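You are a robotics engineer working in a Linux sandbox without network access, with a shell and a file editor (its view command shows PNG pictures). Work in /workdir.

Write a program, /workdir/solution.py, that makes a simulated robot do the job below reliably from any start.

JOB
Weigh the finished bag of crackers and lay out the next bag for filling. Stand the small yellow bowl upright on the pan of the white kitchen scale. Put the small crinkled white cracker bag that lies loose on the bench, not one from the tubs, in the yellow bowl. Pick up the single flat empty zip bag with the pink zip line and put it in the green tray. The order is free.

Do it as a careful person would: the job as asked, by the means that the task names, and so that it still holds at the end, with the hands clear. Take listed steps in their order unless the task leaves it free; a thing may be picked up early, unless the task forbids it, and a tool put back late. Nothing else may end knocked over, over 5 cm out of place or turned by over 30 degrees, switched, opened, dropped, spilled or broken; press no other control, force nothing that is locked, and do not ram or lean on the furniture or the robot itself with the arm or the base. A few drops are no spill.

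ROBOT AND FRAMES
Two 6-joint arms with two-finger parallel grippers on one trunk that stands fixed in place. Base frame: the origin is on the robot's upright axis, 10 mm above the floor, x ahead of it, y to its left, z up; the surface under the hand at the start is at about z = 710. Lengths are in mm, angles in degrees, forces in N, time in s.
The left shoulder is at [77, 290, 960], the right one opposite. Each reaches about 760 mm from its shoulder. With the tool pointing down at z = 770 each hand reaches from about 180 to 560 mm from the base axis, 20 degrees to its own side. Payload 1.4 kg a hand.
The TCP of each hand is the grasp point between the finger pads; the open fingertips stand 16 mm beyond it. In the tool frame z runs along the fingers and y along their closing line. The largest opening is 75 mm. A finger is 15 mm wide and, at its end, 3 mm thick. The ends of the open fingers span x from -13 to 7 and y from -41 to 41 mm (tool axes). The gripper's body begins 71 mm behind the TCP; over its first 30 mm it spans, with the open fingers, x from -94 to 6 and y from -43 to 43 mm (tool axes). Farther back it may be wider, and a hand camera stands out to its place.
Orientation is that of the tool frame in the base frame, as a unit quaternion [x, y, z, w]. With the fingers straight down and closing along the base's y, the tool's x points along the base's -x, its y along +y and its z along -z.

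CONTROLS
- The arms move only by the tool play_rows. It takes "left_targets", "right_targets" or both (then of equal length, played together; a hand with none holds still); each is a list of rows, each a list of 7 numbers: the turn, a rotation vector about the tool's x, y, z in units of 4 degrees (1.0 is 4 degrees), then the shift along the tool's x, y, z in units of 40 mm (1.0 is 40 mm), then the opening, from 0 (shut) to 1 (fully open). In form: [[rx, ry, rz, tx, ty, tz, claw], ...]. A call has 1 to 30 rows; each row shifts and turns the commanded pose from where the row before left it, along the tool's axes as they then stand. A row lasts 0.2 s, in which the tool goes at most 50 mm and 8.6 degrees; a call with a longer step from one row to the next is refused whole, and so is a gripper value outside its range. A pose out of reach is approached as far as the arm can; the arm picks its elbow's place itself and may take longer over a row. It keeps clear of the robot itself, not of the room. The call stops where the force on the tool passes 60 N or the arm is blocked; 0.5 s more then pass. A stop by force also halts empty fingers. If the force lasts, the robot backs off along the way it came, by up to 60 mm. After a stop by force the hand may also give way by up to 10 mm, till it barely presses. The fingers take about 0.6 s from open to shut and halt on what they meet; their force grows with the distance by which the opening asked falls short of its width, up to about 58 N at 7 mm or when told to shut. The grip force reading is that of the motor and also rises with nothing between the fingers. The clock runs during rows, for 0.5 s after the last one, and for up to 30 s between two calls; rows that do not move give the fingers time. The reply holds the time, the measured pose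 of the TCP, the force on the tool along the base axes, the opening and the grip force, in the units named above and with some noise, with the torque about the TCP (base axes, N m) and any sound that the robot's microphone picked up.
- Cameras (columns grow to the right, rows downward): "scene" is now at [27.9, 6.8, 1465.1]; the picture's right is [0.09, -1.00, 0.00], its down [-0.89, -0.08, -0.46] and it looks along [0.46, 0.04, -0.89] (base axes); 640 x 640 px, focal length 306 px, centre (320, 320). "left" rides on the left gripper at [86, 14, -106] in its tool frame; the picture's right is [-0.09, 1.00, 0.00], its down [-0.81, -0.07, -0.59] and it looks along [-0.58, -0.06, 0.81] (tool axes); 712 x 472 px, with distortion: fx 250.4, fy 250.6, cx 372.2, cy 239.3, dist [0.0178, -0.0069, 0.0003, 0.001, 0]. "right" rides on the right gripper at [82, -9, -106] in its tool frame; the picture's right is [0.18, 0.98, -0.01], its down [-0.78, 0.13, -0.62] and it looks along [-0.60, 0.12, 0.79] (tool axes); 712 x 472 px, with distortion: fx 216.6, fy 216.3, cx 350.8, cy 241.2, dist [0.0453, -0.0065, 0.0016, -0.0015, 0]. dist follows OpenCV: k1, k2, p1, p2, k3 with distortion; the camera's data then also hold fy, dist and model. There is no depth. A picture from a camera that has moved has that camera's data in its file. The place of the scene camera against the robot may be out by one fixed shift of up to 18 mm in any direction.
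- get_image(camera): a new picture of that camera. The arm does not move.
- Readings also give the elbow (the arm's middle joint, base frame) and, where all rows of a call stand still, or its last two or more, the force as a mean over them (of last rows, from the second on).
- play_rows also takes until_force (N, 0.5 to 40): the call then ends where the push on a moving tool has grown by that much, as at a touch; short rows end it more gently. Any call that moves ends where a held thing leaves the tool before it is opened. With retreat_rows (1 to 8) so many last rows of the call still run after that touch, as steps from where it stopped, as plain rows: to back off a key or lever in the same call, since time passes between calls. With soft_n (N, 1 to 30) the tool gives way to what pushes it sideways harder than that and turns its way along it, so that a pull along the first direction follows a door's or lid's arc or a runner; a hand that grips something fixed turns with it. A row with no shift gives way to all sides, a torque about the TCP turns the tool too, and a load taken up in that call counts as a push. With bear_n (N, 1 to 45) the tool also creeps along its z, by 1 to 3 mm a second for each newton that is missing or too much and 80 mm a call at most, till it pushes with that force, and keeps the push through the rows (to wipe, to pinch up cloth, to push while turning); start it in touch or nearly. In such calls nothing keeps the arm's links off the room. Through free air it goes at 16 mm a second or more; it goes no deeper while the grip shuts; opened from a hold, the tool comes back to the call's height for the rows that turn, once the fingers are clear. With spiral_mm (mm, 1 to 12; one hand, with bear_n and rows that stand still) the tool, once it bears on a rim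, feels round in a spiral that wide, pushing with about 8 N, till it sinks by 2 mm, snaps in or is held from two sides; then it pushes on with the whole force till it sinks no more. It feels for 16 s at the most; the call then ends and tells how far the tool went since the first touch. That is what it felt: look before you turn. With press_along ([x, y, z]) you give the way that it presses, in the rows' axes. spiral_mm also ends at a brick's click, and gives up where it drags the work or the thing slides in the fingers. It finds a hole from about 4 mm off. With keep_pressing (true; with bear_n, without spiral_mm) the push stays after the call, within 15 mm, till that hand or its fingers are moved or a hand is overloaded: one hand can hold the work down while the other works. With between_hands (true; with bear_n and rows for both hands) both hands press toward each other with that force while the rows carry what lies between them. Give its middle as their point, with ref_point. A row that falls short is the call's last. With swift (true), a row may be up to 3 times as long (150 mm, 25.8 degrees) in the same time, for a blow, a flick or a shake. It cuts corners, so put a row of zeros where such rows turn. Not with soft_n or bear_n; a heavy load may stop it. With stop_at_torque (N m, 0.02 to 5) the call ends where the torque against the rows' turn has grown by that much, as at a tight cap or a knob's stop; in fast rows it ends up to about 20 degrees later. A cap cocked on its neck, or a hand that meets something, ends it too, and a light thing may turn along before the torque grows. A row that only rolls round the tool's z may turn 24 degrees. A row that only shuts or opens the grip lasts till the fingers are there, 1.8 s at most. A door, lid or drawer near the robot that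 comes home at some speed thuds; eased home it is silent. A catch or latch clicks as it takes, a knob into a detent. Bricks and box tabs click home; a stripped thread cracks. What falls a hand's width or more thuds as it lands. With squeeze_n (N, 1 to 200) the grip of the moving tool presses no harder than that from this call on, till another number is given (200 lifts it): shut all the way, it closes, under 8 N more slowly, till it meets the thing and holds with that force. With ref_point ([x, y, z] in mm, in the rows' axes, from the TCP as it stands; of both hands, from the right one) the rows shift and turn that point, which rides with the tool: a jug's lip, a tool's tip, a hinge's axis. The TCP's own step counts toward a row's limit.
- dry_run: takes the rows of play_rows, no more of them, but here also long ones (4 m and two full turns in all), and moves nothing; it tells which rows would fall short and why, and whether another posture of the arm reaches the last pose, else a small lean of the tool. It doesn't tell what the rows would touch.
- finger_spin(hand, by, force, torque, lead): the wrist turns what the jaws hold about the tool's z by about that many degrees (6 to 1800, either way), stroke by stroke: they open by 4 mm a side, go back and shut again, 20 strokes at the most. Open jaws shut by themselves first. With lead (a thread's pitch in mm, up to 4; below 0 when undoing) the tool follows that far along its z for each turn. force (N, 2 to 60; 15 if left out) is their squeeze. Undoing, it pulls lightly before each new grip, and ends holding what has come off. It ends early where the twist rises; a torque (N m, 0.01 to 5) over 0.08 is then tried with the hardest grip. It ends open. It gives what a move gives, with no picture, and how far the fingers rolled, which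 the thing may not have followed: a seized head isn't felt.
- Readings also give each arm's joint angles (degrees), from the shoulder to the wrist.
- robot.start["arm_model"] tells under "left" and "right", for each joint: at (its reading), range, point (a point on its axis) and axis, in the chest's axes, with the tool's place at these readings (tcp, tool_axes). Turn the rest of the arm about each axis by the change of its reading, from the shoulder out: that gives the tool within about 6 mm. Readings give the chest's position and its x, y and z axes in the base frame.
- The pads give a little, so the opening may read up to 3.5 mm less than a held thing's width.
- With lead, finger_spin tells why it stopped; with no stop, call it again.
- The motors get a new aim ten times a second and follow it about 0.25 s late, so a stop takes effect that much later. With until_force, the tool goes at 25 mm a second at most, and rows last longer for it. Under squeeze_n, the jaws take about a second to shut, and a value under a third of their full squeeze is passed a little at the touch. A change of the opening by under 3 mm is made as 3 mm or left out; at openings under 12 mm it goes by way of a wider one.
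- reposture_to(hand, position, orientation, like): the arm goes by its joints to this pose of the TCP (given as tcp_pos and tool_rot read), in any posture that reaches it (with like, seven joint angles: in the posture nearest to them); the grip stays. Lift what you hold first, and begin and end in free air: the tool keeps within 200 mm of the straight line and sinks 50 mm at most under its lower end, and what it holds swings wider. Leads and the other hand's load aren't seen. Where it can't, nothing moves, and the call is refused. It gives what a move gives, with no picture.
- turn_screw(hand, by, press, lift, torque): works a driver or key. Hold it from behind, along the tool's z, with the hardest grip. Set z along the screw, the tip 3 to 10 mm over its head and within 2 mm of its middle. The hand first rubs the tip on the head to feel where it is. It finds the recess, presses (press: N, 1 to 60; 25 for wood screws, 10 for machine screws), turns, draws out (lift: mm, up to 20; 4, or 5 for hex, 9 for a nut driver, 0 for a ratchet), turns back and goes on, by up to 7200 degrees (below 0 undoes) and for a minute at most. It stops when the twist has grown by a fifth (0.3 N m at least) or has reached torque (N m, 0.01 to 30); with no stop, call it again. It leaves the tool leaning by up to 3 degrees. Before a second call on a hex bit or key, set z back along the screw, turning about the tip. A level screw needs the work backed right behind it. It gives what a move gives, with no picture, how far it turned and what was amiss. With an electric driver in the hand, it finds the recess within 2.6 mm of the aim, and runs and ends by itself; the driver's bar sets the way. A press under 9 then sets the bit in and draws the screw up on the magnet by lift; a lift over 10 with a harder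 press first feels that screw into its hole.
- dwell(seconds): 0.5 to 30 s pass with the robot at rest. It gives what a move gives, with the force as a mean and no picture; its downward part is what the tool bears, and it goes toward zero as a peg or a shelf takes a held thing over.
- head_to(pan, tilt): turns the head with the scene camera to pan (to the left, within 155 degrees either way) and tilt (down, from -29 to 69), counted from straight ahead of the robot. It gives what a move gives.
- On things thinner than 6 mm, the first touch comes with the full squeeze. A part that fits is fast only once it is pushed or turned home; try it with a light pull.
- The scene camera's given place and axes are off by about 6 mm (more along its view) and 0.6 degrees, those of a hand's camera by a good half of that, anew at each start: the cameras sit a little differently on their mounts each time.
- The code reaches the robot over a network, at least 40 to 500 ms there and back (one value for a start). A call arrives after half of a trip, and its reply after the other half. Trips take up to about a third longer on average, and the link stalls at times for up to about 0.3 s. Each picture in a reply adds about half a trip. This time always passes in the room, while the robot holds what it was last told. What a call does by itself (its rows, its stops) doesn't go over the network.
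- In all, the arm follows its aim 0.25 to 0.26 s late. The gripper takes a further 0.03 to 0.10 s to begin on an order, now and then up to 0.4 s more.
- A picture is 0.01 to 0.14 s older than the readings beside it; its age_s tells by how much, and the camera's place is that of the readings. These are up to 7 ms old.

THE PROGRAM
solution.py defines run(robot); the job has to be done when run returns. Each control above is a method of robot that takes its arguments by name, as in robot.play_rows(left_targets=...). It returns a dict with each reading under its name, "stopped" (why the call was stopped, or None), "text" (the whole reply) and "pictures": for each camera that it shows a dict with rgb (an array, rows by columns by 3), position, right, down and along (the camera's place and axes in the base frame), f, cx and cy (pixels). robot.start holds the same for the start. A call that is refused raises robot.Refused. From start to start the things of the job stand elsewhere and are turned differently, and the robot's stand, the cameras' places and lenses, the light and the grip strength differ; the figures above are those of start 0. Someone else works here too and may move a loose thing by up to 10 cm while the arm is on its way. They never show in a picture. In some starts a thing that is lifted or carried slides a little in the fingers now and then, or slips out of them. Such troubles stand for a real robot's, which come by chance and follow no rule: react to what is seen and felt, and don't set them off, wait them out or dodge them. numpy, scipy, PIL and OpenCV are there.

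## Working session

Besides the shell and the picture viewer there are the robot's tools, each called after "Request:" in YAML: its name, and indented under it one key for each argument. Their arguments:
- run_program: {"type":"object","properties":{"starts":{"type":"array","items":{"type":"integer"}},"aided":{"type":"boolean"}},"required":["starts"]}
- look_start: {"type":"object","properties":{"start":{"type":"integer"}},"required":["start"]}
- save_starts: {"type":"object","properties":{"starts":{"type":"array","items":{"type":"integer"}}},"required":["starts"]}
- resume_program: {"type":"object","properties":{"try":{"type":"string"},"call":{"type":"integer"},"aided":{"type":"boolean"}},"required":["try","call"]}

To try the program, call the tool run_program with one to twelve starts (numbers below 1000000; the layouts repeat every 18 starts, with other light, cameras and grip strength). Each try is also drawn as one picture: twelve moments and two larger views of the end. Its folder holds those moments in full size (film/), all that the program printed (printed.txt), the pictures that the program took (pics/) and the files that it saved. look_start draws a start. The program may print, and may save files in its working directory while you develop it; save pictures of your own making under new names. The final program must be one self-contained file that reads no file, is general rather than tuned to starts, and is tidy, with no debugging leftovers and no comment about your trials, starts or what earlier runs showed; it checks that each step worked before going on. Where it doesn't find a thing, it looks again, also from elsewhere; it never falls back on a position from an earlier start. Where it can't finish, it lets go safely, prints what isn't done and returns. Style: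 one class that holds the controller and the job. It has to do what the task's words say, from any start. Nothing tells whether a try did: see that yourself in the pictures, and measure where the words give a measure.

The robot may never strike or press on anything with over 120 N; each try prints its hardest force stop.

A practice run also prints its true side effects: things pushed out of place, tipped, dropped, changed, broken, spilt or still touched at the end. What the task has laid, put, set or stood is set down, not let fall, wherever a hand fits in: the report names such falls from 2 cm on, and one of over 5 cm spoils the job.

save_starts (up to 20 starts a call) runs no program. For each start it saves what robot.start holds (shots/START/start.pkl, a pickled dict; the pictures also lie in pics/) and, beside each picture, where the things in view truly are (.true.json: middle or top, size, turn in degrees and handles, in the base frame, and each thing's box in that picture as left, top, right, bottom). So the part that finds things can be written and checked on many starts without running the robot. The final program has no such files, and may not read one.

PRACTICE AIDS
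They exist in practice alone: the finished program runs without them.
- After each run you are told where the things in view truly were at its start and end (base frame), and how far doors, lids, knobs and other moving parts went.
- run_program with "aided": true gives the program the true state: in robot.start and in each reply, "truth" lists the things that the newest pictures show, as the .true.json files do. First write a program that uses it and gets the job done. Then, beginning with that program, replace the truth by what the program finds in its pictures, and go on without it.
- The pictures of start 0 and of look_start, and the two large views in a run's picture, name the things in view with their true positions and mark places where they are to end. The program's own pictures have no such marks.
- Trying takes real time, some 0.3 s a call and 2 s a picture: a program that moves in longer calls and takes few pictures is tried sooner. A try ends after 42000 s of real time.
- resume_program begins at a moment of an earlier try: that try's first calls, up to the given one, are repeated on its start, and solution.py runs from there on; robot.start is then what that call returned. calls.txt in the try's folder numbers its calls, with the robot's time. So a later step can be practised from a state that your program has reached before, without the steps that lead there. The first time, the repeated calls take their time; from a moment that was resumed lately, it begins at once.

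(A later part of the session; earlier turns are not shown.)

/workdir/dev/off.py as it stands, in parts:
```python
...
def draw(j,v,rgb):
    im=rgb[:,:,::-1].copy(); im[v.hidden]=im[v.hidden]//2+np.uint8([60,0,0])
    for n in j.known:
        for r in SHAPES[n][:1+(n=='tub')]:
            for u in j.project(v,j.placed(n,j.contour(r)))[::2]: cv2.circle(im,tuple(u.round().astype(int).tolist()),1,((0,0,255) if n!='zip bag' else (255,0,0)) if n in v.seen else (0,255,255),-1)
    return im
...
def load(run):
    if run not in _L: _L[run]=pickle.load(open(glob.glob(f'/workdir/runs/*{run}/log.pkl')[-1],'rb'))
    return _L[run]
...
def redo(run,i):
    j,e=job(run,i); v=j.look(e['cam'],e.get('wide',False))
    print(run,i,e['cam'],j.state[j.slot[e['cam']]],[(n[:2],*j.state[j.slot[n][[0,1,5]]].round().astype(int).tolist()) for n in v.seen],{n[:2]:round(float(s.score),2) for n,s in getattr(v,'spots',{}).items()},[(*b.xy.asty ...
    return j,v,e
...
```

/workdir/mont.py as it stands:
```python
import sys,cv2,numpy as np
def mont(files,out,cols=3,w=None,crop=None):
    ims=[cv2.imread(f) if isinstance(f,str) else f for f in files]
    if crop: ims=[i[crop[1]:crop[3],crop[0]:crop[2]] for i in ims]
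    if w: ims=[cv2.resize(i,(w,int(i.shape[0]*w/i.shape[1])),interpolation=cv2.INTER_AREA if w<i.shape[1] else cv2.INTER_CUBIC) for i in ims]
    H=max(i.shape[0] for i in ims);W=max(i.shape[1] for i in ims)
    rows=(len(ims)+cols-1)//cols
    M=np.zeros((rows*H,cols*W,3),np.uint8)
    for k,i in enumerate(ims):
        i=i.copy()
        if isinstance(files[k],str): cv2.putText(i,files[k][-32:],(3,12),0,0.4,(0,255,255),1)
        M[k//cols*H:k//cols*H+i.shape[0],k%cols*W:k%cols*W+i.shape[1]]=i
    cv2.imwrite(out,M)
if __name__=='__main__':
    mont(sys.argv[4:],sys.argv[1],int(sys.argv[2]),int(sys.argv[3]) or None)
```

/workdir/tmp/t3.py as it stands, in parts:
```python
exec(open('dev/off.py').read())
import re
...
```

View /workdir/tmp/a.png

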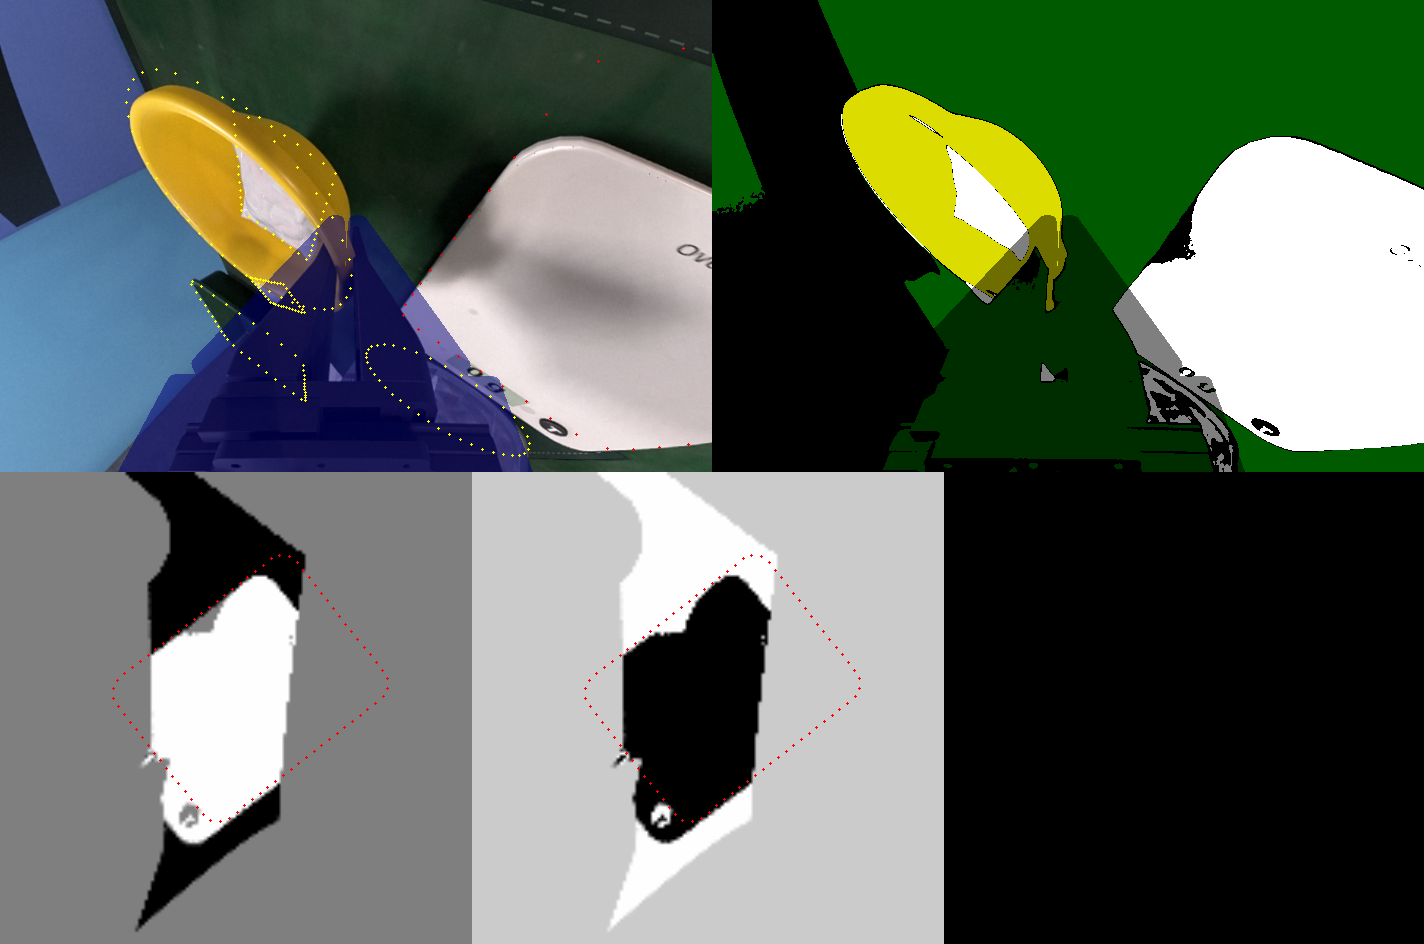

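Request:
run_program:
  starts: [7014,7015,7016,7017,7018,7019,7020,7021,7022,7023,7024,7025]

```text
start 7014: the program ran to its end; ended at 230 s after 131 calls; force stops 0; side effects: none; picture: runs/053_start7014/film.png
truly, at the start (base frame, mm): small yellow bowl middle [314.0, 118.0, 749.0], turned 149.0 degrees; kitchen scale pan top [450.0, 267.0, 743.0], turned 58.0 degrees; fresh cracker bag middle [380.0, -84.0, 735.0], turned -77.0 degrees; weighing bowl top [314.0, 118.0, 729.0], turned 149.0 degrees; empty zip bag middle [491.0, -121.0, 725.0], its own corners [[456.0, -166.0, 725.0], [517.0, -172.0, 725.0], [526.0, -80.0, 725.0], [464.0, -74.0, 725.0]], 100% lying open; green tray top [599.0, -245.0, 729.0], turned 127.0 degrees; mixed cracker bag middle [570.0, 139.0, 890.0], turned -119.0 degrees; mixed cracker bag middle [562.0, 63.0, 878.0], turned -83.0 degrees; mixed cracker bag middle [596.0, 82.0, 922.0], turned 112.0 degrees; mixed cracker bag middle [617.0, 106.0, 913.0], turned -133.0 degrees; mixed cracker bag middle [569.0, 122.0, 825.0], turned -126.0 degrees; kitchen scale middle [465.0, 258.0, 734.0], turned 58.0 degrees; mixed cracker bag middle [602.0, 11.0, 905.0], turned 18.0 degrees; mixed cracker bag middle [615.0, 146.0, 865.0], turned -121.0 degrees; mixed cracker bag middle [629.0, 176.0, 913.0], turned -153.0 degrees; mixed cracker bag middle [570.0, 50.0, 827.0], turned -66.0 degrees
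truly, at the end (base frame, mm): small yellow bowl middle [451.0, 272.0, 767.0], turned 154.0 degrees; kitchen scale pan top [450.0, 267.0, 743.0], turned 58.0 degrees; fresh cracker bag middle [451.0, 269.0, 760.0]; weighing bowl top [451.0, 272.0, 747.0], turned 154.0 degrees; empty zip bag middle [569.0, -198.0, 732.0], its own corners [[546.0, -239.0, 733.0], [606.0, -231.0, 732.0], [593.0, -159.0, 729.0], [533.0, -169.0, 729.0]], 84% lying open; green tray top [600.0, -241.0, 729.0], turned 126.0 degrees; kitchen scale middle [465.0, 258.0, 734.0], turned 58.0 degrees; kitchen scale tare button middle [567.0, 259.0, 744.0], slid to -0.0 (shut 0.0, open 2.0); hanging edge of the table cloth middle [469.0, -270.0, 667.0], its own corners [[307.0, -123.0, 505.0], [639.0, -429.0, 679.0], [640.0, -429.0, 705.0], [298.0, -112.0, 705.0]], 37% lying open; mixed cracker bag middle [570.0, 139.0, 890.0], turned -119.0 degrees
truly, parts that move: kitchen scale tare button slides from 0 (shut) to 2 (open) mm: -0 at the start, -0 to -0 on the way, -0 at the end
END time 229.3 calls 131

start 7015: the program ran to its end; ended at 222 s after 128 calls; force stops 0; side effects: none; picture: runs/053_start7015/film.png
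truly, at the start (base frame, mm): small yellow bowl middle [256.0, 91.0, 753.0], turned 147.0 degrees; kitchen scale pan top [443.0, 313.0, 747.0], turned 42.0 degrees; fresh cracker bag middle [333.0, -51.0, 739.0], turned -179.0 degrees; weighing bowl top [256.0, 91.0, 733.0], turned 147.0 degrees; empty zip bag middle [463.0, -92.0, 730.0], its own corners [[427.0, -136.0, 730.0], [488.0, -143.0, 730.0], [499.0, -52.0, 729.0], [438.0, -44.0, 729.0]], 100% lying open; green tray top [596.0, -278.0, 733.0], turned -43.0 degrees; mixed cracker bag middle [551.0, 166.0, 895.0], turned -121.0 degrees; mixed cracker bag middle [541.0, 90.0, 882.0], turned -85.0 degrees; mixed cracker bag middle [578.0, 37.0, 909.0], turned 16.0 degrees; mixed cracker bag middle [576.0, 107.0, 926.0], turned 110.0 degrees; mixed cracker bag middle [588.0, 18.0, 869.0], turned 153.0 degrees; mixed cracker bag middle [597.0, 131.0, 917.0], turned -135.0 degrees; mixed cracker bag middle [550.0, 148.0, 830.0], turned -128.0 degrees; hanging edge of the table cloth middle [435.0, -240.0, 671.0], its own corners [[279.0, -87.0, 509.0], [600.0, -405.0, 683.0], [600.0, -404.0, 709.0], [270.0, -75.0, 709.0]], 37% lying open; mixed cracker bag middle [548.0, 77.0, 831.0], turned -69.0 degrees; mixed cracker bag middle [597.0, 171.0, 869.0], turned -123.0 degrees
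truly, at the end (base frame, mm): small yellow bowl middle [445.0, 312.0, 771.0], turned -168.0 degrees; kitchen scale pan top [443.0, 313.0, 747.0], turned 42.0 degrees; fresh cracker bag middle [445.0, 313.0, 764.0]; weighing bowl top [445.0, 312.0, 751.0], turned -168.0 degrees; empty zip bag middle [589.0, -270.0, 735.0], its own corners [[569.0, -317.0, 733.0], [629.0, -304.0, 734.0], [603.0, -223.0, 734.0], [548.0, -249.0, 734.0]], 92% lying open; green tray top [596.0, -278.0, 733.0], turned -43.0 degrees; kitchen scale middle [455.0, 300.0, 738.0], turned 42.0 degrees; kitchen scale tare button middle [553.0, 272.0, 748.0], slid to -0.0 (shut 0.0, open 2.0); mixed cracker bag middle [551.0, 166.0, 895.0], turned -121.0 degrees; hanging edge of the table cloth middle [435.0, -240.0, 671.0], its own corners [[279.0, -87.0, 509.0], [600.0, -405.0, 683.0], [600.0, -404.0, 709.0], [270.0, -75.0, 709.0]], 37% lying open; mixed cracker bag middle [612.0, 200.0, 917.0], turned -155.0 degrees; mixed cracker bag middle [601.0, 201.0, 860.0], turned -168.0 degrees; green tray middle [596.0, -278.0, 751.0], turned -43.0 degrees
truly, parts that move: kitchen scale tare button slides from 0 (shut) to 2 (open) mm: -0 at the start, -0 to -0 on the way, -0 at the end
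END time 222.1 calls 128

start 7016: the program ran to its end; ended at 185 s after 115 calls; force stops 0; side effects: none; picture: runs/053_start7016/film.png
truly, at the start (base frame, mm): small yellow bowl middle [285.0, 122.0, 749.0], turned 92.0 degrees; kitchen scale pan top [476.0, 223.0, 743.0], turned 42.0 degrees; fresh cracker bag middle [412.0, -30.0, 735.0], turned -79.0 degrees; weighing bowl top [285.0, 122.0, 729.0], turned 92.0 degrees; empty zip bag middle [449.0, -155.0, 726.0], its own corners [[411.0, -197.0, 726.0], [472.0, -207.0, 726.0], [487.0, -116.0, 725.0], [426.0, -106.0, 725.0]], 100% lying open; green tray top [618.0, -393.0, 729.0], turned -33.0 degrees; mixed cracker bag middle [549.0, 99.0, 891.0], turned -124.0 degrees; mixed cracker bag middle [535.0, 24.0, 878.0], turned -87.0 degrees; mixed cracker bag middle [571.0, 39.0, 923.0], turned 107.0 degrees; mixed cracker bag middle [594.0, 62.0, 913.0], turned -138.0 degrees; mixed cracker bag middle [547.0, 81.0, 826.0], turned -131.0 degrees; mixed cracker bag middle [570.0, -32.0, 905.0], turned 13.0 degrees; mixed cracker bag middle [595.0, 102.0, 865.0], turned -126.0 degrees; mixed cracker bag middle [611.0, 130.0, 913.0], turned -157.0 degrees; mixed cracker bag middle [542.0, 10.0, 828.0], turned -71.0 degrees; mixed cracker bag middle [579.0, -51.0, 865.0], turned 151.0 degrees
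truly, at the end (base frame, mm): small yellow bowl middle [480.0, 221.0, 767.0], turned 116.0 degrees; kitchen scale pan top [476.0, 223.0, 743.0], turned 42.0 degrees; fresh cracker bag middle [483.0, 213.0, 762.0]; weighing bowl top [480.0, 221.0, 747.0], turned 116.0 degrees; empty zip bag middle [574.0, -369.0, 732.0], its own corners [[535.0, -398.0, 734.0], [593.0, -413.0, 735.0], [614.0, -347.0, 730.0], [556.0, -327.0, 730.0]], 84% lying open; green tray top [618.0, -393.0, 729.0], turned -33.0 degrees; hanging edge of the table cloth middle [415.0, -301.0, 667.0], its own corners [[266.0, -142.0, 506.0], [572.0, -473.0, 679.0], [572.0, -473.0, 705.0], [257.0, -130.0, 705.0]], 37% lying open; kitchen scale middle [488.0, 209.0, 734.0], turned 42.0 degrees; green tray middle [618.0, -393.0, 747.0], turned -33.0 degrees
truly, parts that move: kitchen scale tare button slides from 0 (shut) to 2 (open) mm: -0 at the start, -0 to -0 on the way, -0 at the end
END time 184.9 calls 115

start 7017: the program ran to its end; ended at 238 s after 142 calls; force stops 0; side effects: none; picture: runs/053_start7017/film.png
truly, at the start (base frame, mm): small yellow bowl middle [260.0, 149.0, 744.0], turned -38.0 degrees; kitchen scale pan top [482.0, 215.0, 738.0], turned 42.0 degrees; fresh cracker bag middle [329.0, -102.0, 730.0], turned 176.0 degrees; weighing bowl top [260.0, 149.0, 724.0], turned -38.0 degrees; empty zip bag middle [445.0, -149.0, 721.0], its own corners [[403.0, -187.0, 721.0], [463.0, -203.0, 721.0], [486.0, -114.0, 721.0], [426.0, -98.0, 721.0]], 100% lying open; green tray top [549.0, -341.0, 724.0], turned -51.0 degrees; mixed cracker bag middle [561.0, 96.0, 886.0], turned -127.0 degrees; mixed cracker bag middle [543.0, 22.0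, 873.0], turned -91.0 degrees; mixed cracker bag middle [580.0, 35.0, 918.0], turned 103.0 degrees; mixed cracker bag middle [575.0, -35.0, 900.0], turned 9.0 degrees; mixed cracker bag middle [604.0, 57.0, 909.0], turned -141.0 degrees; mixed cracker bag middle [558.0, 79.0, 821.0], turned -134.0 degrees; mixed cracker bag middle [582.0, -55.0, 861.0], turned 147.0 degrees; mixed cracker bag middle [549.0, 8.0, 823.0], turned -75.0 degrees; mixed cracker bag middle [608.0, 97.0, 860.0], turned -129.0 degrees; mixed cracker bag middle [625.0, 124.0, 909.0], turned -161.0 degrees
truly, at the end (base frame, mm): small yellow bowl middle [481.0, 218.0, 762.0], turned -7.0 degrees; kitchen scale pan top [482.0, 215.0, 738.0], turned 42.0 degrees; fresh cracker bag middle [484.0, 213.0, 756.0]; weighing bowl top [481.0, 218.0, 742.0], turned -7.0 degrees; empty zip bag middle [547.0, -335.0, 728.0], its own corners [[505.0, -361.0, 725.0], [563.0, -382.0, 729.0], [588.0, -314.0, 725.0], [532.0, -291.0, 725.0]], 87% lying open; green tray top [549.0, -341.0, 724.0], turned -51.0 degrees; green tray middle [549.0, -341.0, 743.0], turned -51.0 degrees; hanging edge of the table cloth middle [403.0, -295.0, 663.0], its own corners [[264.0, -126.0, 501.0], [549.0, -476.0, 675.0], [549.0, -476.0, 701.0], [256.0, -113.0, 701.0]], 37% lying open; kitchen scale middle [494.0, 201.0, 729.0], turned 42.0 degrees
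truly, parts that move: kitchen scale tare button slides from 0 (shut) to 2 (open) mm: -0 at the start, -0 to -0 on the way, -0 at the end
END time 237.4 calls 142

start 7018: the program ran to its end; ended at 214 s after 123 calls; force stops 0; side effects: none; picture: runs/053_start7018/film.png
truly, at the start (base frame, mm): small yellow bowl middle [297.0, 102.0, 744.0], turned 142.0 degrees; kitchen scale pan top [529.0, 255.0, 738.0], turned 41.0 degrees; fresh cracker bag middle [401.0, -77.0, 730.0], turned 131.0 degrees; weighing bowl top [297.0, 102.0, 724.0], turned 142.0 degrees; empty zip bag middle [520.0, -157.0, 721.0], its own corners [[482.0, -199.0, 721.0], [543.0, -209.0, 721.0], [558.0, -118.0, 721.0], [496.0, -108.0, 721.0]], 100% lying open; green tray top [670.0, -363.0, 724.0], turned -35.0 degrees; hanging edge of the table cloth middle [486.0, -303.0, 663.0], its own corners [[336.0, -144.0, 501.0], [644.0, -475.0, 674.0], [644.0, -474.0, 700.0], [328.0, -132.0, 700.0]], 37% lying open; mixed cracker bag middle [641.0, -33.0, 900.0], turned 13.0 degrees; mixed cracker bag middle [649.0, -52.0, 861.0], turned 151.0 degrees; mixed cracker bag middle [605.0, 22.0, 873.0], turned -87.0 degrees; mixed cracker bag middle [641.0, 38.0, 918.0], turned 107.0 degrees; mixed cracker bag middle [629.0, -22.0, 769.0], turned -50.0 degrees; mixed cracker bag middle [618.0, 97.0, 886.0], turned -124.0 degrees; mixed cracker bag middle [683.0, 9.0, 907.0], turned -44.0 degrees; mixed cracker bag middle [673.0, -11.0, 835.0], turned 35.0 degrees; mixed cracker bag middle [717.0, -67.0, 904.0], turned 13.0 degrees
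truly, at the end (base frame, mm): small yellow bowl middle [529.0, 256.0, 762.0], turned -145.0 degrees; kitchen scale pan top [529.0, 255.0, 738.0], turned 41.0 degrees; fresh cracker bag middle [525.0, 254.0, 755.0]; weighing bowl top [529.0, 256.0, 742.0], turned -145.0 degrees; empty zip bag middle [591.0, -304.0, 728.0], its own corners [[559.0, -339.0, 732.0], [618.0, -344.0, 731.0], [622.0, -271.0, 727.0], [561.0, -269.0, 726.0]], 84% lying open; green tray top [670.0, -363.0, 724.0], turned -35.0 degrees; kitchen scale middle [540.0, 241.0, 729.0], turned 41.0 degrees; hanging edge of the table cloth middle [486.0, -303.0, 663.0], its own corners [[336.0, -144.0, 501.0], [644.0, -475.0, 674.0], [644.0, -474.0, 700.0], [328.0, -132.0, 700.0]], 37% lying open
truly, parts that move: kitchen scale tare button slides from 0 (shut) to 2 (open) mm: -0 at the start, -0 to -0 on the way, -0 at the end
END time 213.2 calls 123

start 7019: the program ran to its end; ended at 243 s after 134 calls; force stops 0; side effects: none; picture: runs/053_start7019/film.png
truly, at the start (base frame, mm): small yellow bowl middle [281.0, 170.0, 735.0], turned -48.0 degrees; kitchen scale pan top [495.0, 281.0, 729.0], turned 62.0 degrees; fresh cracker bag middle [394.0, -33.0, 721.0], turned 42.0 degrees; weighing bowl top [281.0, 170.0, 715.0], turned -48.0 degrees; empty zip bag middle [507.0, -81.0, 712.0], its own corners [[472.0, -126.0, 712.0], [533.0, -131.0, 711.0], [541.0, -40.0, 711.0], [480.0, -35.0, 711.0]], 100% lying open; green tray top [628.0, -255.0, 715.0], turned -44.0 degrees; mixed cracker bag middle [589.0, 178.0, 877.0], turned -120.0 degrees; mixed cracker bag middle [580.0, 103.0, 864.0], turned -83.0 degrees; mixed cracker bag middle [615.0,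 120.0, 908.0], turned 111.0 degrees; mixed cracker bag middle [636.0, 145.0, 899.0], turned -134.0 degrees; mixed cracker bag middle [620.0, 50.0, 891.0], turned 17.0 degrees; mixed cracker bag middle [588.0, 161.0, 812.0], turned -126.0 degrees; mixed cracker bag middle [635.0, 185.0, 851.0], turned -122.0 degrees; mixed cracker bag middle [649.0, 214.0, 899.0], turned -153.0 degrees; kitchen scale middle [511.0, 272.0, 720.0], turned 62.0 degrees; mixed cracker bag middle [646.0, 111.0, 859.0], turned -155.0 degrees
truly, at the end (base frame, mm): small yellow bowl middle [495.0, 285.0, 753.0], turned 10.0 degrees; kitchen scale pan top [495.0, 281.0, 729.0], turned 62.0 degrees; fresh cracker bag middle [488.0, 284.0, 747.0]; weighing bowl top [495.0, 285.0, 733.0], turned 10.0 degrees; empty zip bag middle [596.0, -213.0, 717.0], its own corners [[563.0, -250.0, 717.0], [624.0, -253.0, 720.0], [631.0, -182.0, 715.0], [570.0, -174.0, 717.0]], 87% lying open; green tray top [628.0, -255.0, 715.0], turned -44.0 degrees; kitchen scale middle [511.0, 272.0, 720.0], turned 62.0 degrees; mixed cracker bag middle [589.0, 178.0, 877.0], turned -120.0 degrees
truly, parts that move: kitchen scale tare button slides from 0 (shut) to 2 (open) mm: -0 at the start, -0 to -0 on the way, -0 at the end
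END time 242.6 calls 134

start 7020: the program ran to its end; ended at 238 s after 122 calls; force stops 0; side effects: none; picture: runs/053_start7020/film.png
truly, at the start (base frame, mm): small yellow bowl middle [313.0, 155.0, 734.0], turned 42.0 degrees; kitchen scale pan top [439.0, 282.0, 728.0], turned 49.0 degrees; fresh cracker bag middle [383.0, -12.0, 720.0], turned -104.0 degrees; weighing bowl top [313.0, 155.0, 714.0], turned 42.0 degrees; empty zip bag middle [473.0, -99.0, 711.0], its own corners [[437.0, -142.0, 711.0], [499.0, -149.0, 711.0], [509.0, -58.0, 711.0], [448.0, -51.0, 711.0]], 100% lying open; green tray top [599.0, -285.0, 714.0], turned 136.0 degrees; mixed cracker bag middle [560.0, 160.0, 876.0], turned -121.0 degrees; mixed cracker bag middle [550.0, 84.0, 863.0], turned -85.0 degrees; mixed cracker bag middle [585.0, 101.0, 908.0], turned 110.0 degrees; mixed cracker bag middle [559.0, 142.0, 811.0], turned -128.0 degrees; mixed cracker bag middle [606.0, 125.0, 898.0], turned -135.0 degrees; kitchen scale middle [452.0, 270.0, 719.0], turned 49.0 degrees; mixed cracker bag middle [606.0, 166.0, 850.0], turned -123.0 degrees; mixed cracker bag middle [557.0, 71.0, 813.0], turned -68.0 degrees; mixed cracker bag middle [620.0, 195.0, 899.0], turned -154.0 degrees; mixed cracker bag middle [588.0, 31.0, 890.0], turned 16.0 degrees
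truly, at the end (base frame, mm): small yellow bowl middle [437.0, 279.0, 752.0], turned 78.0 degrees; kitchen scale pan top [439.0, 282.0, 728.0], turned 49.0 degrees; fresh cracker bag middle [436.0, 280.0, 746.0]; weighing bowl top [437.0, 279.0, 732.0], turned 78.0 degrees; empty zip bag middle [561.0, -253.0, 718.0], its own corners [[520.0, -279.0, 719.0], [575.0, -303.0, 725.0], [597.0, -220.0, 716.0], [540.0, -215.0, 715.0]], 86% lying open; green tray top [599.0, -285.0, 714.0], turned 136.0 degrees; kitchen scale middle [452.0, 270.0, 719.0], turned 49.0 degrees; mixed cracker bag middle [560.0, 160.0, 876.0], turned -121.0 degrees; kitchen scale tare button middle [553.0, 256.0, 729.0], slid to -0.0 (shut 0.0, open 2.0)
truly, parts that move: kitchen scale tare button slides from 0 (shut) to 2 (open) mm: -0 at the start, -0 to -0 on the way, -0 at the end
END time 237.5 calls 122

start 7021: the program ran to its end; ended at 188 s after 114 calls; force stops 0; side effects: none; picture: runs/053_start7021/film.png
truly, at the start (base frame, mm): small yellow bowl middle [333.0, 134.0, 745.0], turned -81.0 degrees; kitchen scale pan top [484.0, 245.0, 739.0], turned 38.0 degrees; fresh cracker bag middle [426.0, -34.0, 731.0], turned 12.0 degrees; weighing bowl top [333.0, 134.0, 725.0], turned -81.0 degrees; empty zip bag middle [471.0, -140.0, 722.0], its own corners [[431.0, -180.0, 722.0], [491.0, -193.0, 722.0], [510.0, -103.0, 722.0], [450.0, -90.0, 722.0]], 100% lying open; green tray top [583.0, -327.0, 725.0], turned -49.0 degrees; mixed cracker bag middle [576.0, 110.0, 887.0], turned -125.0 degrees; mixed cracker bag middle [561.0, 35.0, 874.0], turned -89.0 degrees; kitchen scale middle [495.0, 231.0, 730.0], turned 38.0 degrees; mixed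 cracker bag middle [574.0, 93.0, 822.0], turned -132.0 degrees; mixed cracker bag middle [597.0, 50.0, 919.0], turned 106.0 degrees; mixed cracker bag middle [620.0, 72.0, 910.0], turned -139.0 degrees; mixed cracker bag middle [622.0, 113.0, 861.0], turned -127.0 degrees; mixed cracker bag middle [639.0, 140.0, 910.0], turned -158.0 degrees; mixed cracker bag middle [628.0, 142.0, 853.0], turned -171.0 degrees; mixed cracker bag middle [595.0, -21.0, 902.0], turned 12.0 degrees
truly, at the end (base frame, mm): small yellow bowl middle [485.0, 245.0, 763.0], turned -34.0 degrees; kitchen scale pan top [484.0, 245.0, 739.0], turned 38.0 degrees; fresh cracker bag middle [483.0, 247.0, 757.0]; weighing bowl top [485.0, 245.0, 743.0], turned -34.0 degrees; empty zip bag middle [471.0, -140.0, 722.0], its own corners [[431.0, -180.0, 722.0], [491.0, -193.0, 722.0], [510.0, -103.0, 722.0], [450.0, -90.0, 722.0]], 100% lying open; green tray top [583.0, -327.0, 725.0], turned -49.0 degrees; kitchen scale middle [495.0, 231.0, 730.0], turned 38.0 degrees; hanging edge of the table cloth middle [435.0, -287.0, 664.0], its own corners [[289.0, -125.0, 502.0], [588.0, -462.0, 676.0], [589.0, -462.0, 702.0], [280.0, -113.0, 702.0]], 37% lying open; green tray middle [583.0, -327.0, 744.0], turned -49.0 degrees
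truly, parts that move: kitchen scale tare button slides from 0 (shut) to 2 (open) mm: -0 at the start, -0 to -0 on the way, -0 at the end
Not done: the zip bag is not seen at the tray.
END time 187.5 calls 114

start 7022: the program ran to its end; ended at 215 s after 132 calls; force stops 0; side effects: none; picture: runs/053_start7022/film.png
truly, at the start (base frame, mm): small yellow bowl middle [310.0, 29.0, 744.0], turned 163.0 degrees; kitchen scale pan top [525.0, 189.0, 738.0], turned 38.0 degrees; fresh cracker bag middle [472.0, -84.0, 730.0], turned -138.0 degrees; weighing bowl top [310.0, 29.0, 724.0], turned 163.0 degrees; empty zip bag middle [506.0, -187.0, 720.0], its own corners [[466.0, -228.0, 721.0], [527.0, -239.0, 720.0], [545.0, -149.0, 720.0], [484.0, -137.0, 720.0]], 100% lying open; green tray top [621.0, -372.0, 724.0], turned -48.0 degrees; mixed cracker bag middle [607.0, 65.0, 885.0], turned -124.0 degrees; mixed cracker bag middle [593.0, -10.0, 873.0], turned -88.0 degrees; mixed cracker bag middle [605.0, 47.0, 820.0], turned -131.0 degrees; mixed cracker bag middle [629.0, 5.0, 917.0], turned 107.0 degrees; mixed cracker bag middle [628.0, -65.0, 900.0], turned 13.0 degrees; kitchen scale middle [536.0, 175.0, 729.0], turned 38.0 degrees; mixed cracker bag middle [637.0, -84.0, 860.0], turned 150.0 degrees; mixed cracker bag middle [652.0, 28.0, 908.0], turned -138.0 degrees; hanging edge of the table cloth middle [472.0, -335.0, 662.0], its own corners [[323.0, -175.0, 500.0], [628.0, -507.0, 674.0], [629.0, -507.0, 700.0], [315.0, -163.0, 700.0]], 37% lying open; mixed cracker bag middle [669.0, 96.0, 908.0], turned -157.0 degrees
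truly, at the end (base frame, mm): small yellow bowl middle [526.0, 192.0, 762.0], turned -164.0 degrees; kitchen scale pan top [525.0, 189.0, 738.0], turned 38.0 degrees; fresh cracker bag middle [523.0, 191.0, 755.0]; weighing bowl top [526.0, 192.0, 742.0], turned -164.0 degrees; empty zip bag middle [590.0, -339.0, 726.0], its own corners [[550.0, -370.0, 724.0], [608.0, -384.0, 724.0], [631.0, -310.0, 724.0], [571.0, -292.0, 724.0]], 92% lying open; green tray top [621.0, -372.0, 724.0], turned -48.0 degrees; hanging edge of the table cloth middle [472.0, -335.0, 662.0], its own corners [[323.0, -175.0, 500.0], [628.0, -507.0, 674.0], [629.0, -507.0, 700.0], [315.0, -163.0, 700.0]], 37% lying open; green tray middle [621.0, -372.0, 742.0], turned -48.0 degrees
truly, parts that move: kitchen scale tare button slides from 0 (shut) to 2 (open) mm: -0 at the start, -0 to -0 on the way, -0 at the end
END time 214.8 calls 132

start 7023: the program ran to its end; ended at 288 s after 158 calls; force stops 0; side effects: none; picture: runs/053_start7023/film.png
truly, at the start (base frame, mm): small yellow bowl middle [220.0, 85.0, 752.0], turned -30.0 degrees; kitchen scale pan top [496.0, 254.0, 746.0], turned 47.0 degrees; fresh cracker bag middle [424.0, -23.0, 738.0], turned 15.0 degrees; weighing bowl top [220.0, 85.0, 732.0], turned -30.0 degrees; empty zip bag middle [488.0, -121.0, 729.0], its own corners [[451.0, -164.0, 729.0], [512.0, -172.0, 728.0], [525.0, -81.0, 729.0], [464.0, -73.0, 729.0]], 100% lying open; green tray top [609.0, -290.0, 732.0], turned 130.0 degrees; mixed cracker bag middle [579.0, 136.0, 894.0], turned -122.0 degrees; mixed cracker bag middle [567.0, 60.0, 881.0], turned -85.0 degrees; mixed cracker bag middle [603.0, 77.0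, 926.0], turned 109.0 degrees; mixed cracker bag middle [577.0, 118.0, 829.0], turned -129.0 degrees; mixed cracker bag middle [625.0, 101.0, 916.0], turned -136.0 degrees; kitchen scale middle [510.0, 241.0, 737.0], turned 47.0 degrees; mixed cracker bag middle [605.0, 6.0, 908.0], turned 15.0 degrees; mixed cracker bag middle [614.0, -12.0, 869.0], turned 153.0 degrees; mixed cracker bag middle [640.0, 169.0, 917.0], turned -155.0 degrees; mixed cracker bag middle [629.0, 170.0, 859.0], turned -168.0 degrees
truly, at the end (base frame, mm): small yellow bowl middle [500.0, 255.0, 770.0], turned -6.0 degrees; kitchen scale pan top [496.0, 254.0, 746.0], turned 47.0 degrees; fresh cracker bag middle [499.0, 258.0, 765.0]; weighing bowl top [500.0, 255.0, 750.0], turned -6.0 degrees; empty zip bag middle [573.0, -254.0, 737.0], its own corners [[534.0, -280.0, 732.0], [588.0, -297.0, 736.0], [615.0, -234.0, 733.0], [562.0, -207.0, 746.0]], 78% lying open; green tray top [609.0, -290.0, 732.0], turned 130.0 degrees; kitchen scale middle [510.0, 241.0, 737.0], turned 47.0 degrees; hanging edge of the table cloth middle [459.0, -269.0, 671.0], its own corners [[304.0, -115.0, 509.0], [622.0, -435.0, 683.0], [623.0, -435.0, 708.0], [296.0, -103.0, 708.0]], 37% lying open
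truly, parts that move: kitchen scale tare button slides from 0 (shut) to 2 (open) mm: -0 at the start, -0 to -0 on the way, -0 at the end
END time 287.7 calls 158

start 7024: the program ran to its end; ended at 227 s after 141 calls; force stops 0; side effects: none; picture: runs/053_start7024/film.png
truly, at the start (base frame, mm): small yellow bowl middle [320.0, 150.0, 751.0], turned 133.0 degrees; kitchen scale pan top [542.0, 313.0, 745.0], turned 33.0 degrees; fresh cracker bag middle [439.0, 14.0, 737.0], turned -25.0 degrees; weighing bowl top [320.0, 150.0, 731.0], turned 133.0 degrees; empty zip bag middle [560.0, -63.0, 728.0], its own corners [[527.0, -109.0, 728.0], [588.0, -112.0, 727.0], [593.0, -20.0, 727.0], [531.0, -17.0, 727.0]], 100% lying open; green tray top [700.0, -220.0, 731.0], turned 146.0 degrees; hanging edge of the table cloth middle [544.0, -213.0, 669.0], its own corners [[376.0, -73.0, 507.0], [721.0, -365.0, 681.0], [721.0, -364.0, 707.0], [366.0, -62.0, 707.0]], 37% lying open; mixed cracker bag middle [665.0, 74.0, 907.0], turned 20.0 degrees; mixed cracker bag middle [623.0, 124.0, 880.0], turned -80.0 degrees; mixed cracker bag middle [676.0, 56.0, 867.0], turned 158.0 degrees; mixed cracker bag middle [628.0, 200.0, 892.0], turned -117.0 degrees; mixed cracker bag middle [657.0, 144.0, 925.0], turned 114.0 degrees; mixed cracker bag middle [652.0, 83.0, 776.0], turned -43.0 degrees; mixed cracker bag middle [628.0, 183.0, 828.0], turned -124.0 degrees; mixed cracker bag middle [702.0, 120.0, 914.0], turned -37.0 degrees; mixed cracker bag middle [677.0, 169.0, 915.0], turned -131.0 degrees
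truly, at the end (base frame, mm): small yellow bowl middle [545.0, 310.0, 769.0], turned 173.0 degrees; kitchen scale pan top [542.0, 313.0, 745.0], turned 33.0 degrees; fresh cracker bag middle [547.0, 308.0, 762.0]; weighing bowl top [545.0, 310.0, 749.0], turned 173.0 degrees; empty zip bag middle [624.0, -163.0, 734.0], its own corners [[586.0, -192.0, 734.0], [636.0, -209.0, 734.0], [667.0, -139.0, 731.0], [610.0, -117.0, 739.0]], 86% lying open; green tray top [700.0, -219.0, 731.0], turned 145.0 degrees; kitchen scale middle [552.0, 298.0, 736.0], turned 33.0 degrees
truly, parts that move: kitchen scale tare button slides from 0 (shut) to 2 (open) mm: -0 at the start, -0 to -0 on the way, -0 at the end
END time 227.2 calls 141

start 7025: the program ran to its end; ended at 226 s after 125 calls; force stops 0; side effects: none; picture: runs/053_start7025/film.png
truly, at the start (base frame, mm): small yellow bowl middle [348.0, 199.0, 751.0], turned -146.0 degrees; kitchen scale pan top [537.0, 271.0, 745.0], turned 45.0 degrees; fresh cracker bag middle [406.0, -12.0, 737.0], turned -91.0 degrees; weighing bowl top [348.0, 199.0, 731.0], turned -146.0 degrees; empty zip bag middle [509.0, -95.0, 728.0], its own corners [[468.0, -135.0, 728.0], [528.0, -148.0, 728.0], [548.0, -59.0, 728.0], [488.0, -45.0, 728.0]], 100% lying open; green tray top [619.0, -284.0, 731.0], turned -49.0 degrees; mixed cracker bag middle [600.0, 79.0, 880.0], turned -89.0 degrees; mixed cracker bag middle [616.0, 153.0, 893.0], turned -125.0 degrees; mixed cracker bag middle [637.0, 93.0, 925.0], turned 105.0 degrees; mixed cracker bag middle [614.0, 136.0, 828.0], turned -132.0 degrees; mixed cracker bag middle [634.0, 23.0, 908.0], turned 11.0 degrees; kitchen scale middle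 [550.0, 258.0, 736.0], turned 45.0 degrees; mixed cracker bag middle [660.0, 115.0, 916.0], turned -139.0 degrees; hanging edge of the table cloth middle [471.0, -242.0, 670.0], its own corners [[326.0, -78.0, 508.0], [623.0, -419.0, 682.0], [623.0, -419.0, 708.0], [318.0, -66.0, 708.0]], 37% lying open; mixed cracker bag middle [642.0, 3.0, 868.0], turned 149.0 degrees; mixed cracker bag middle [666.0, 81.0, 876.0], turned -161.0 degrees
truly, at the end (base frame, mm): small yellow bowl middle [539.0, 269.0, 769.0], turned -128.0 degrees; kitchen scale pan top [537.0, 271.0, 745.0], turned 45.0 degrees; fresh cracker bag middle [536.0, 264.0, 764.0]; weighing bowl top [539.0, 269.0, 749.0], turned -128.0 degrees; empty zip bag middle [586.0, -244.0, 734.0], its own corners [[556.0, -283.0, 733.0], [616.0, -283.0, 736.0], [620.0, -211.0, 732.0], [558.0, -205.0, 732.0]], 88% lying open; green tray top [619.0, -284.0, 731.0], turned -49.0 degrees; kitchen scale middle [550.0, 258.0, 736.0], turned 45.0 degrees
truly, parts that move: kitchen scale tare button slides from 0 (shut) to 2 (open) mm: -0 at the start, -0 to -0 on the way, -0 at the end
END time 226.0 calls 125
```

```bash
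cd /workdir && grep -vE "^  (mv|fingers|bowl)" runs/053_start7021/dbg.txt | cut -c1-190; cat > tmp/t1.py <<'E'
exec(open('dev/off.py').read())
ims=[]; run='053_start7021'
for i,e in enumerate(load(run)):
    if not e['wide']: continue
    j,v,e=redo(run,i); im=draw(j,v,e['pic']['rgb'])
    if e['cam']=='scene': im=cv2.resize(im[110:428,80:560],(712,472))
    cv2.putText(im,f'{run} {i}',(3,20),0,.7,(0,255,255),2); ims.append(cv2.resize(im,(534,354)))
ims+= [ims[0]*0]*(-len(ims)%3)
cv2.imwrite('tmp/a.png',np.vstack([np.hstack(ims[k:k+3]) for k in range(0,len(ims),3)]))
E
python3 tmp/t1.py
```

```text
MOUNT left [-1.  -0.8  2. ]
MOUNT right [10.  -0.8 -4. ]
8 LOOK 0 scene z720 e[-0.1  0.  -2.1  0.   0.1  0. ] bo(327,120,-90) tu(654,31,-90) sc(490,215,-52)
25 LOOK 1 right z721 e[-3.4 -1.1 -0.4  0.7 -3.2  2.9] bo(333,123,-90) sc(496,218,-52) tr(582,-337,-49) cr(425,-41,-78) zi(469,-149,78)
PLAN cracker bag left cost 1.8 off [ 0.   0.  19.1] ypr [-78.  12.  -0.] loc [-0. 12. -0.] {'bo': 30, 'cr': 6, 'tu': 58} 0.4s
39 LOOK 2 left z724 e[ 0.8  4.7 -3.1  0.8  4.   1.2] cr(425,-45,-79) zi(469,-153,78)
44 LOOK 3 left z724 e[ 2.4  6.1 -4.3  0.9  4.4  1. ] cr(424,-45,-79) zi(468,-153,78)
57 LOOK 4 scene z724 e[ 7.1  0.5 -0.3 -0.   0.1 -0.1] bo(333,119,-91) tu(659,31,-90)
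57 LOOK 5 left z724 e[ 2.3  6.1 -4.3  0.9  4.4  1. ]
65 LOOK 6 scene z724 e[ 7.6 -1.5 -2.6  0.3  0.2 -0.2] bo(333,120,-91) tu(657,31,-90) zi(470,-157,78)
65 LOOK 7 left z724 e[ 1.7  2.1 -4.1  0.   4.4  1.7] bo(333,121,-90)
71 LOOK 8 scene z724 e[ 7.2 -0.8 -2.   0.3  0.2 -0.3] tu(657,31,-90) zi(470,-157,78)
71 LOOK 9 left z724 e[ 1.1 -3.7 -2.4 -0.3  5.2  0.5] bo(334,121,-88) sc(498,215,-52) zi(470,-157,78)
89 LOOK 10 scene z724 e[ 6.9  0.1 -1.4  0.3  0.1 -0.4] bo(334,121,-90) tu(658,30,-90) sc(498,215,-52) cr(333,124,-60 h9 t0,0)
95 LOOK 11 right z724 e[-4.1 -6.2  4.8  0.7 -3.1  2.4] bo(334,122,-90) sc(498,216,-53) cr(338,120,-60 h9 t0,0) zi(469,-155,78)
102 LOOK 12 left z724 e[  0.8 -10.5   0.   -2.3   3.8   1.3] bo(334,122,-90) sc(497,216,-52) cr(337,122,-60 h9 t0,0) zi(469,-155,78)
109 LOOK 13 right z724 e[ -3.8 -11.5   5.2  -0.2  -3.    2.8] sc(497,216,-52) zi(469,-155,78)
PLAN bowl left cost 2.4 off [-42.8  42.8  36. ] ypr [-45.  12.  30.] loc [45. 12. 30.] {'sc': 18, 'bo': -17, 'cr': 18} 0.4s
116 LOOK 14 left z724 e[  4.  -12.3   6.1  -1.9   3.9   2. ] bo(334,122,-92) sc(497,216,-52) cr(335,120,-60 h9 t0,0)
121 LOOK 15 left z724 e[  4.6 -10.    6.1  -1.5   4.1   1.5] bo(334,122,-93) sc(497,217,-52) cr(335,122,-60 h9 t0,0)
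129 LOOK 16 scene z724 e[ 6.5 -3.8 -3.   0.7  0.1 -0.3] tu(657,31,-90) cr(336,122,-60 h36 t0,0) zi(469,-155,78)
129 LOOK 17 left z724 e[ 4.8 -9.   5.4 -1.6  4.4  1.7] sc(497,217,-52)
139 LOOK 18 scene z724 e[ 6.3 -3.8 -3.1  0.7  0.1 -0.3] tu(657,31,-90) sc(497,217,-52) zi(469,-155,78)
139 LOOK 19 left z724 e[  4.3 -12.9   5.8  -2.7   4.4   1.4] sc(497,217,-52)
145 LOOK 20 scene z724 e[ 6.1 -4.1 -3.   0.7  0.  -0.2] tu(658,32,-90) sc(497,217,-52) zi(469,-155,78)
145 LOOK 21 left z724 e[  3.5 -15.    4.5  -3.8   3.6   0.7] sc(497,217,-52) zi(469,-155,78)
162 LOOK 22 scene z724 e[ 5.1 -5.3 -3.3  0.8 -0.1 -0.2] bo(486,230,-94 h18 t-0,0) tu(659,32,-90) sc(498,218,-52) cr(489,232,-10 h27 t0,0)
168 LOOK 23 right z724 e[ 1.2 -6.8  5.4  0.9 -2.1  2.8] bo(486,227,-90 h18 t0,-0) sc(498,217,-52) cr(487,229,-10 h27 t0,0) zi(469,-155,78)
177 LOOK 24 left z724 e[  2.8 -10.5   4.8  -2.1   4.3   1.4] bo(487,232,-94 h18 t0,-0) sc(498,217,-52) cr(492,230,-10 h27 t0,0) zi(469,-155,78)
184 LOOK 25 right z725 e[ -0.9 -12.6   5.4  -0.2  -2.6   2.9] sc(498,217,-52) zi(469,-154,78)
Not done: the zip bag is not seen at the tray.
END time 187.5 calls 114
053_start7021 0 scene [-0.1  0.  -2.1  0.   0.1  0. ] [('bo', 327, 120, -90), ('tu', 654, 31, -90), ('sc', 490, 215, -52)] {'bo': 0.93, 'tu': 0.65, 'sc': 0.85, 'tr': 0.35} [(462, -159, 80, 0.25, 0.007)]
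053_start7021 1 right [-3.4 -1.1 -0.4  0.7 -3.2  2.9] [('bo', 333, 123, -90), ('sc', 496, 218, -52), ('tr', 582, -337, -49), ('cr', 425, -41, -78), ('zi', 469, -149, 78)] {'bo': 0.99, 'sc': 0.77, 'tr': 0.69} [(426, -39, -80, 0.99, 0.003), (468, -150, 80, 0.85, 0.061), (678, -150, 50, 0.22, 0.0), (843, -84, 10, 0.19, 0.001)]
053_start7021 10 scene [ 6.9  0.1 -1.4  0.3  0.1 -0.4] [('bo', 334, 121, -90), ('tu', 658, 30, -90), ('sc', 498, 215, -52), ('cr', 333, 124, -60)] {'bo': 0.94, 'tu': 0.65, 'sc': 0.87, 'tr': 0.34} [(339, 126, -60, 0.78, 0.004), (468, -156, 80, 0.33, 0.006)]
053_start7021 11 right [-4.1 -6.2  4.8  0.7 -3.1  2.4] [('bo', 334, 122, -90), ('sc', 498, 216, -53), ('cr', 338, 120, -60), ('zi', 469, -155, 78)] {'bo': 0.9, 'sc': 0.74} [(339, 132, -60, 0.93, 0.005), (465, -165, 80, 0.88, 0.062), (675, -174, 50, 0.19, 0.001)]
053_start7021 12 left [  0.8 -10.5   0.   -2.3   3.8   1.3] [('bo', 334, 122, -90), ('sc', 497, 216, -52), ('cr', 337, 122, -60), ('zi', 469, -155, 78)] {'bo': 0.99, 'sc': 0.82} [(339, 117, -60, 0.94, 0.006), (468, -156, 80, 0.93, 0.063)]
053_start7021 13 right [ -3.8 -11.5   5.2  -0.2  -3.    2.8] [('sc', 497, 216, -52), ('zi', 469, -155, 78)] {'bo': 0.0, 'sc': 0.54} [(471, -159, 80, 0.89, 0.062), (459, -294, 50, 0.35, 0.001)]
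053_start7021 22 scene [ 5.1 -5.3 -3.3  0.8 -0.1 -0.2] [('bo', 486, 230, -94), ('tu', 659, 32, -90), ('sc', 498, 218, -52), ('cr', 489, 232, -10)] {'bo': 0.87, 'tu': 0.67, 'sc': 0.48, 'tr': 0.34} [(510, 243, -10, 0.76, 0.003), (468, -153, 80, 0.34, 0.006), (570, 195, 10, 0.19, 0.002)]
053_start7021 23 right [ 1.2 -6.8  5.4  0.9 -2.1  2.8] [('bo', 486, 227, -90), ('sc', 498, 217, -52), ('cr', 487, 229, -10), ('zi', 469, -155, 78)] {'bo': 0.64, 'sc': 0.38} [(468, -153, 80, 0.86, 0.064), (504, 270, -10, 0.63, 0.002), (471, 210, -20, 0.29, 0.0), (678, -153, 50, 0.21, 0.001)]
053_start7021 24 left [  2.8 -10.5   4.8  -2.1   4.3   1.4] [('bo', 487, 232, -94), ('sc', 498, 217, -52), ('cr', 492, 230, -10), ('zi', 469, -155, 78)] {'bo': 0.86, 'sc': 0.77} [(465, -153, 80, 0.9, 0.064), (513, 228, -10, 0.92, 0.006)]
053_start7021 25 right [ -0.9 -12.6   5.4  -0.2  -2.6   2.9] [('sc', 498, 217, -52), ('zi', 469, -154, 78)] {'bo': 0.0, 'sc': 0.51} [(474, -153, 80, 0.92, 0.071), (456, -285, 60, 0.38, 0.001)]
```

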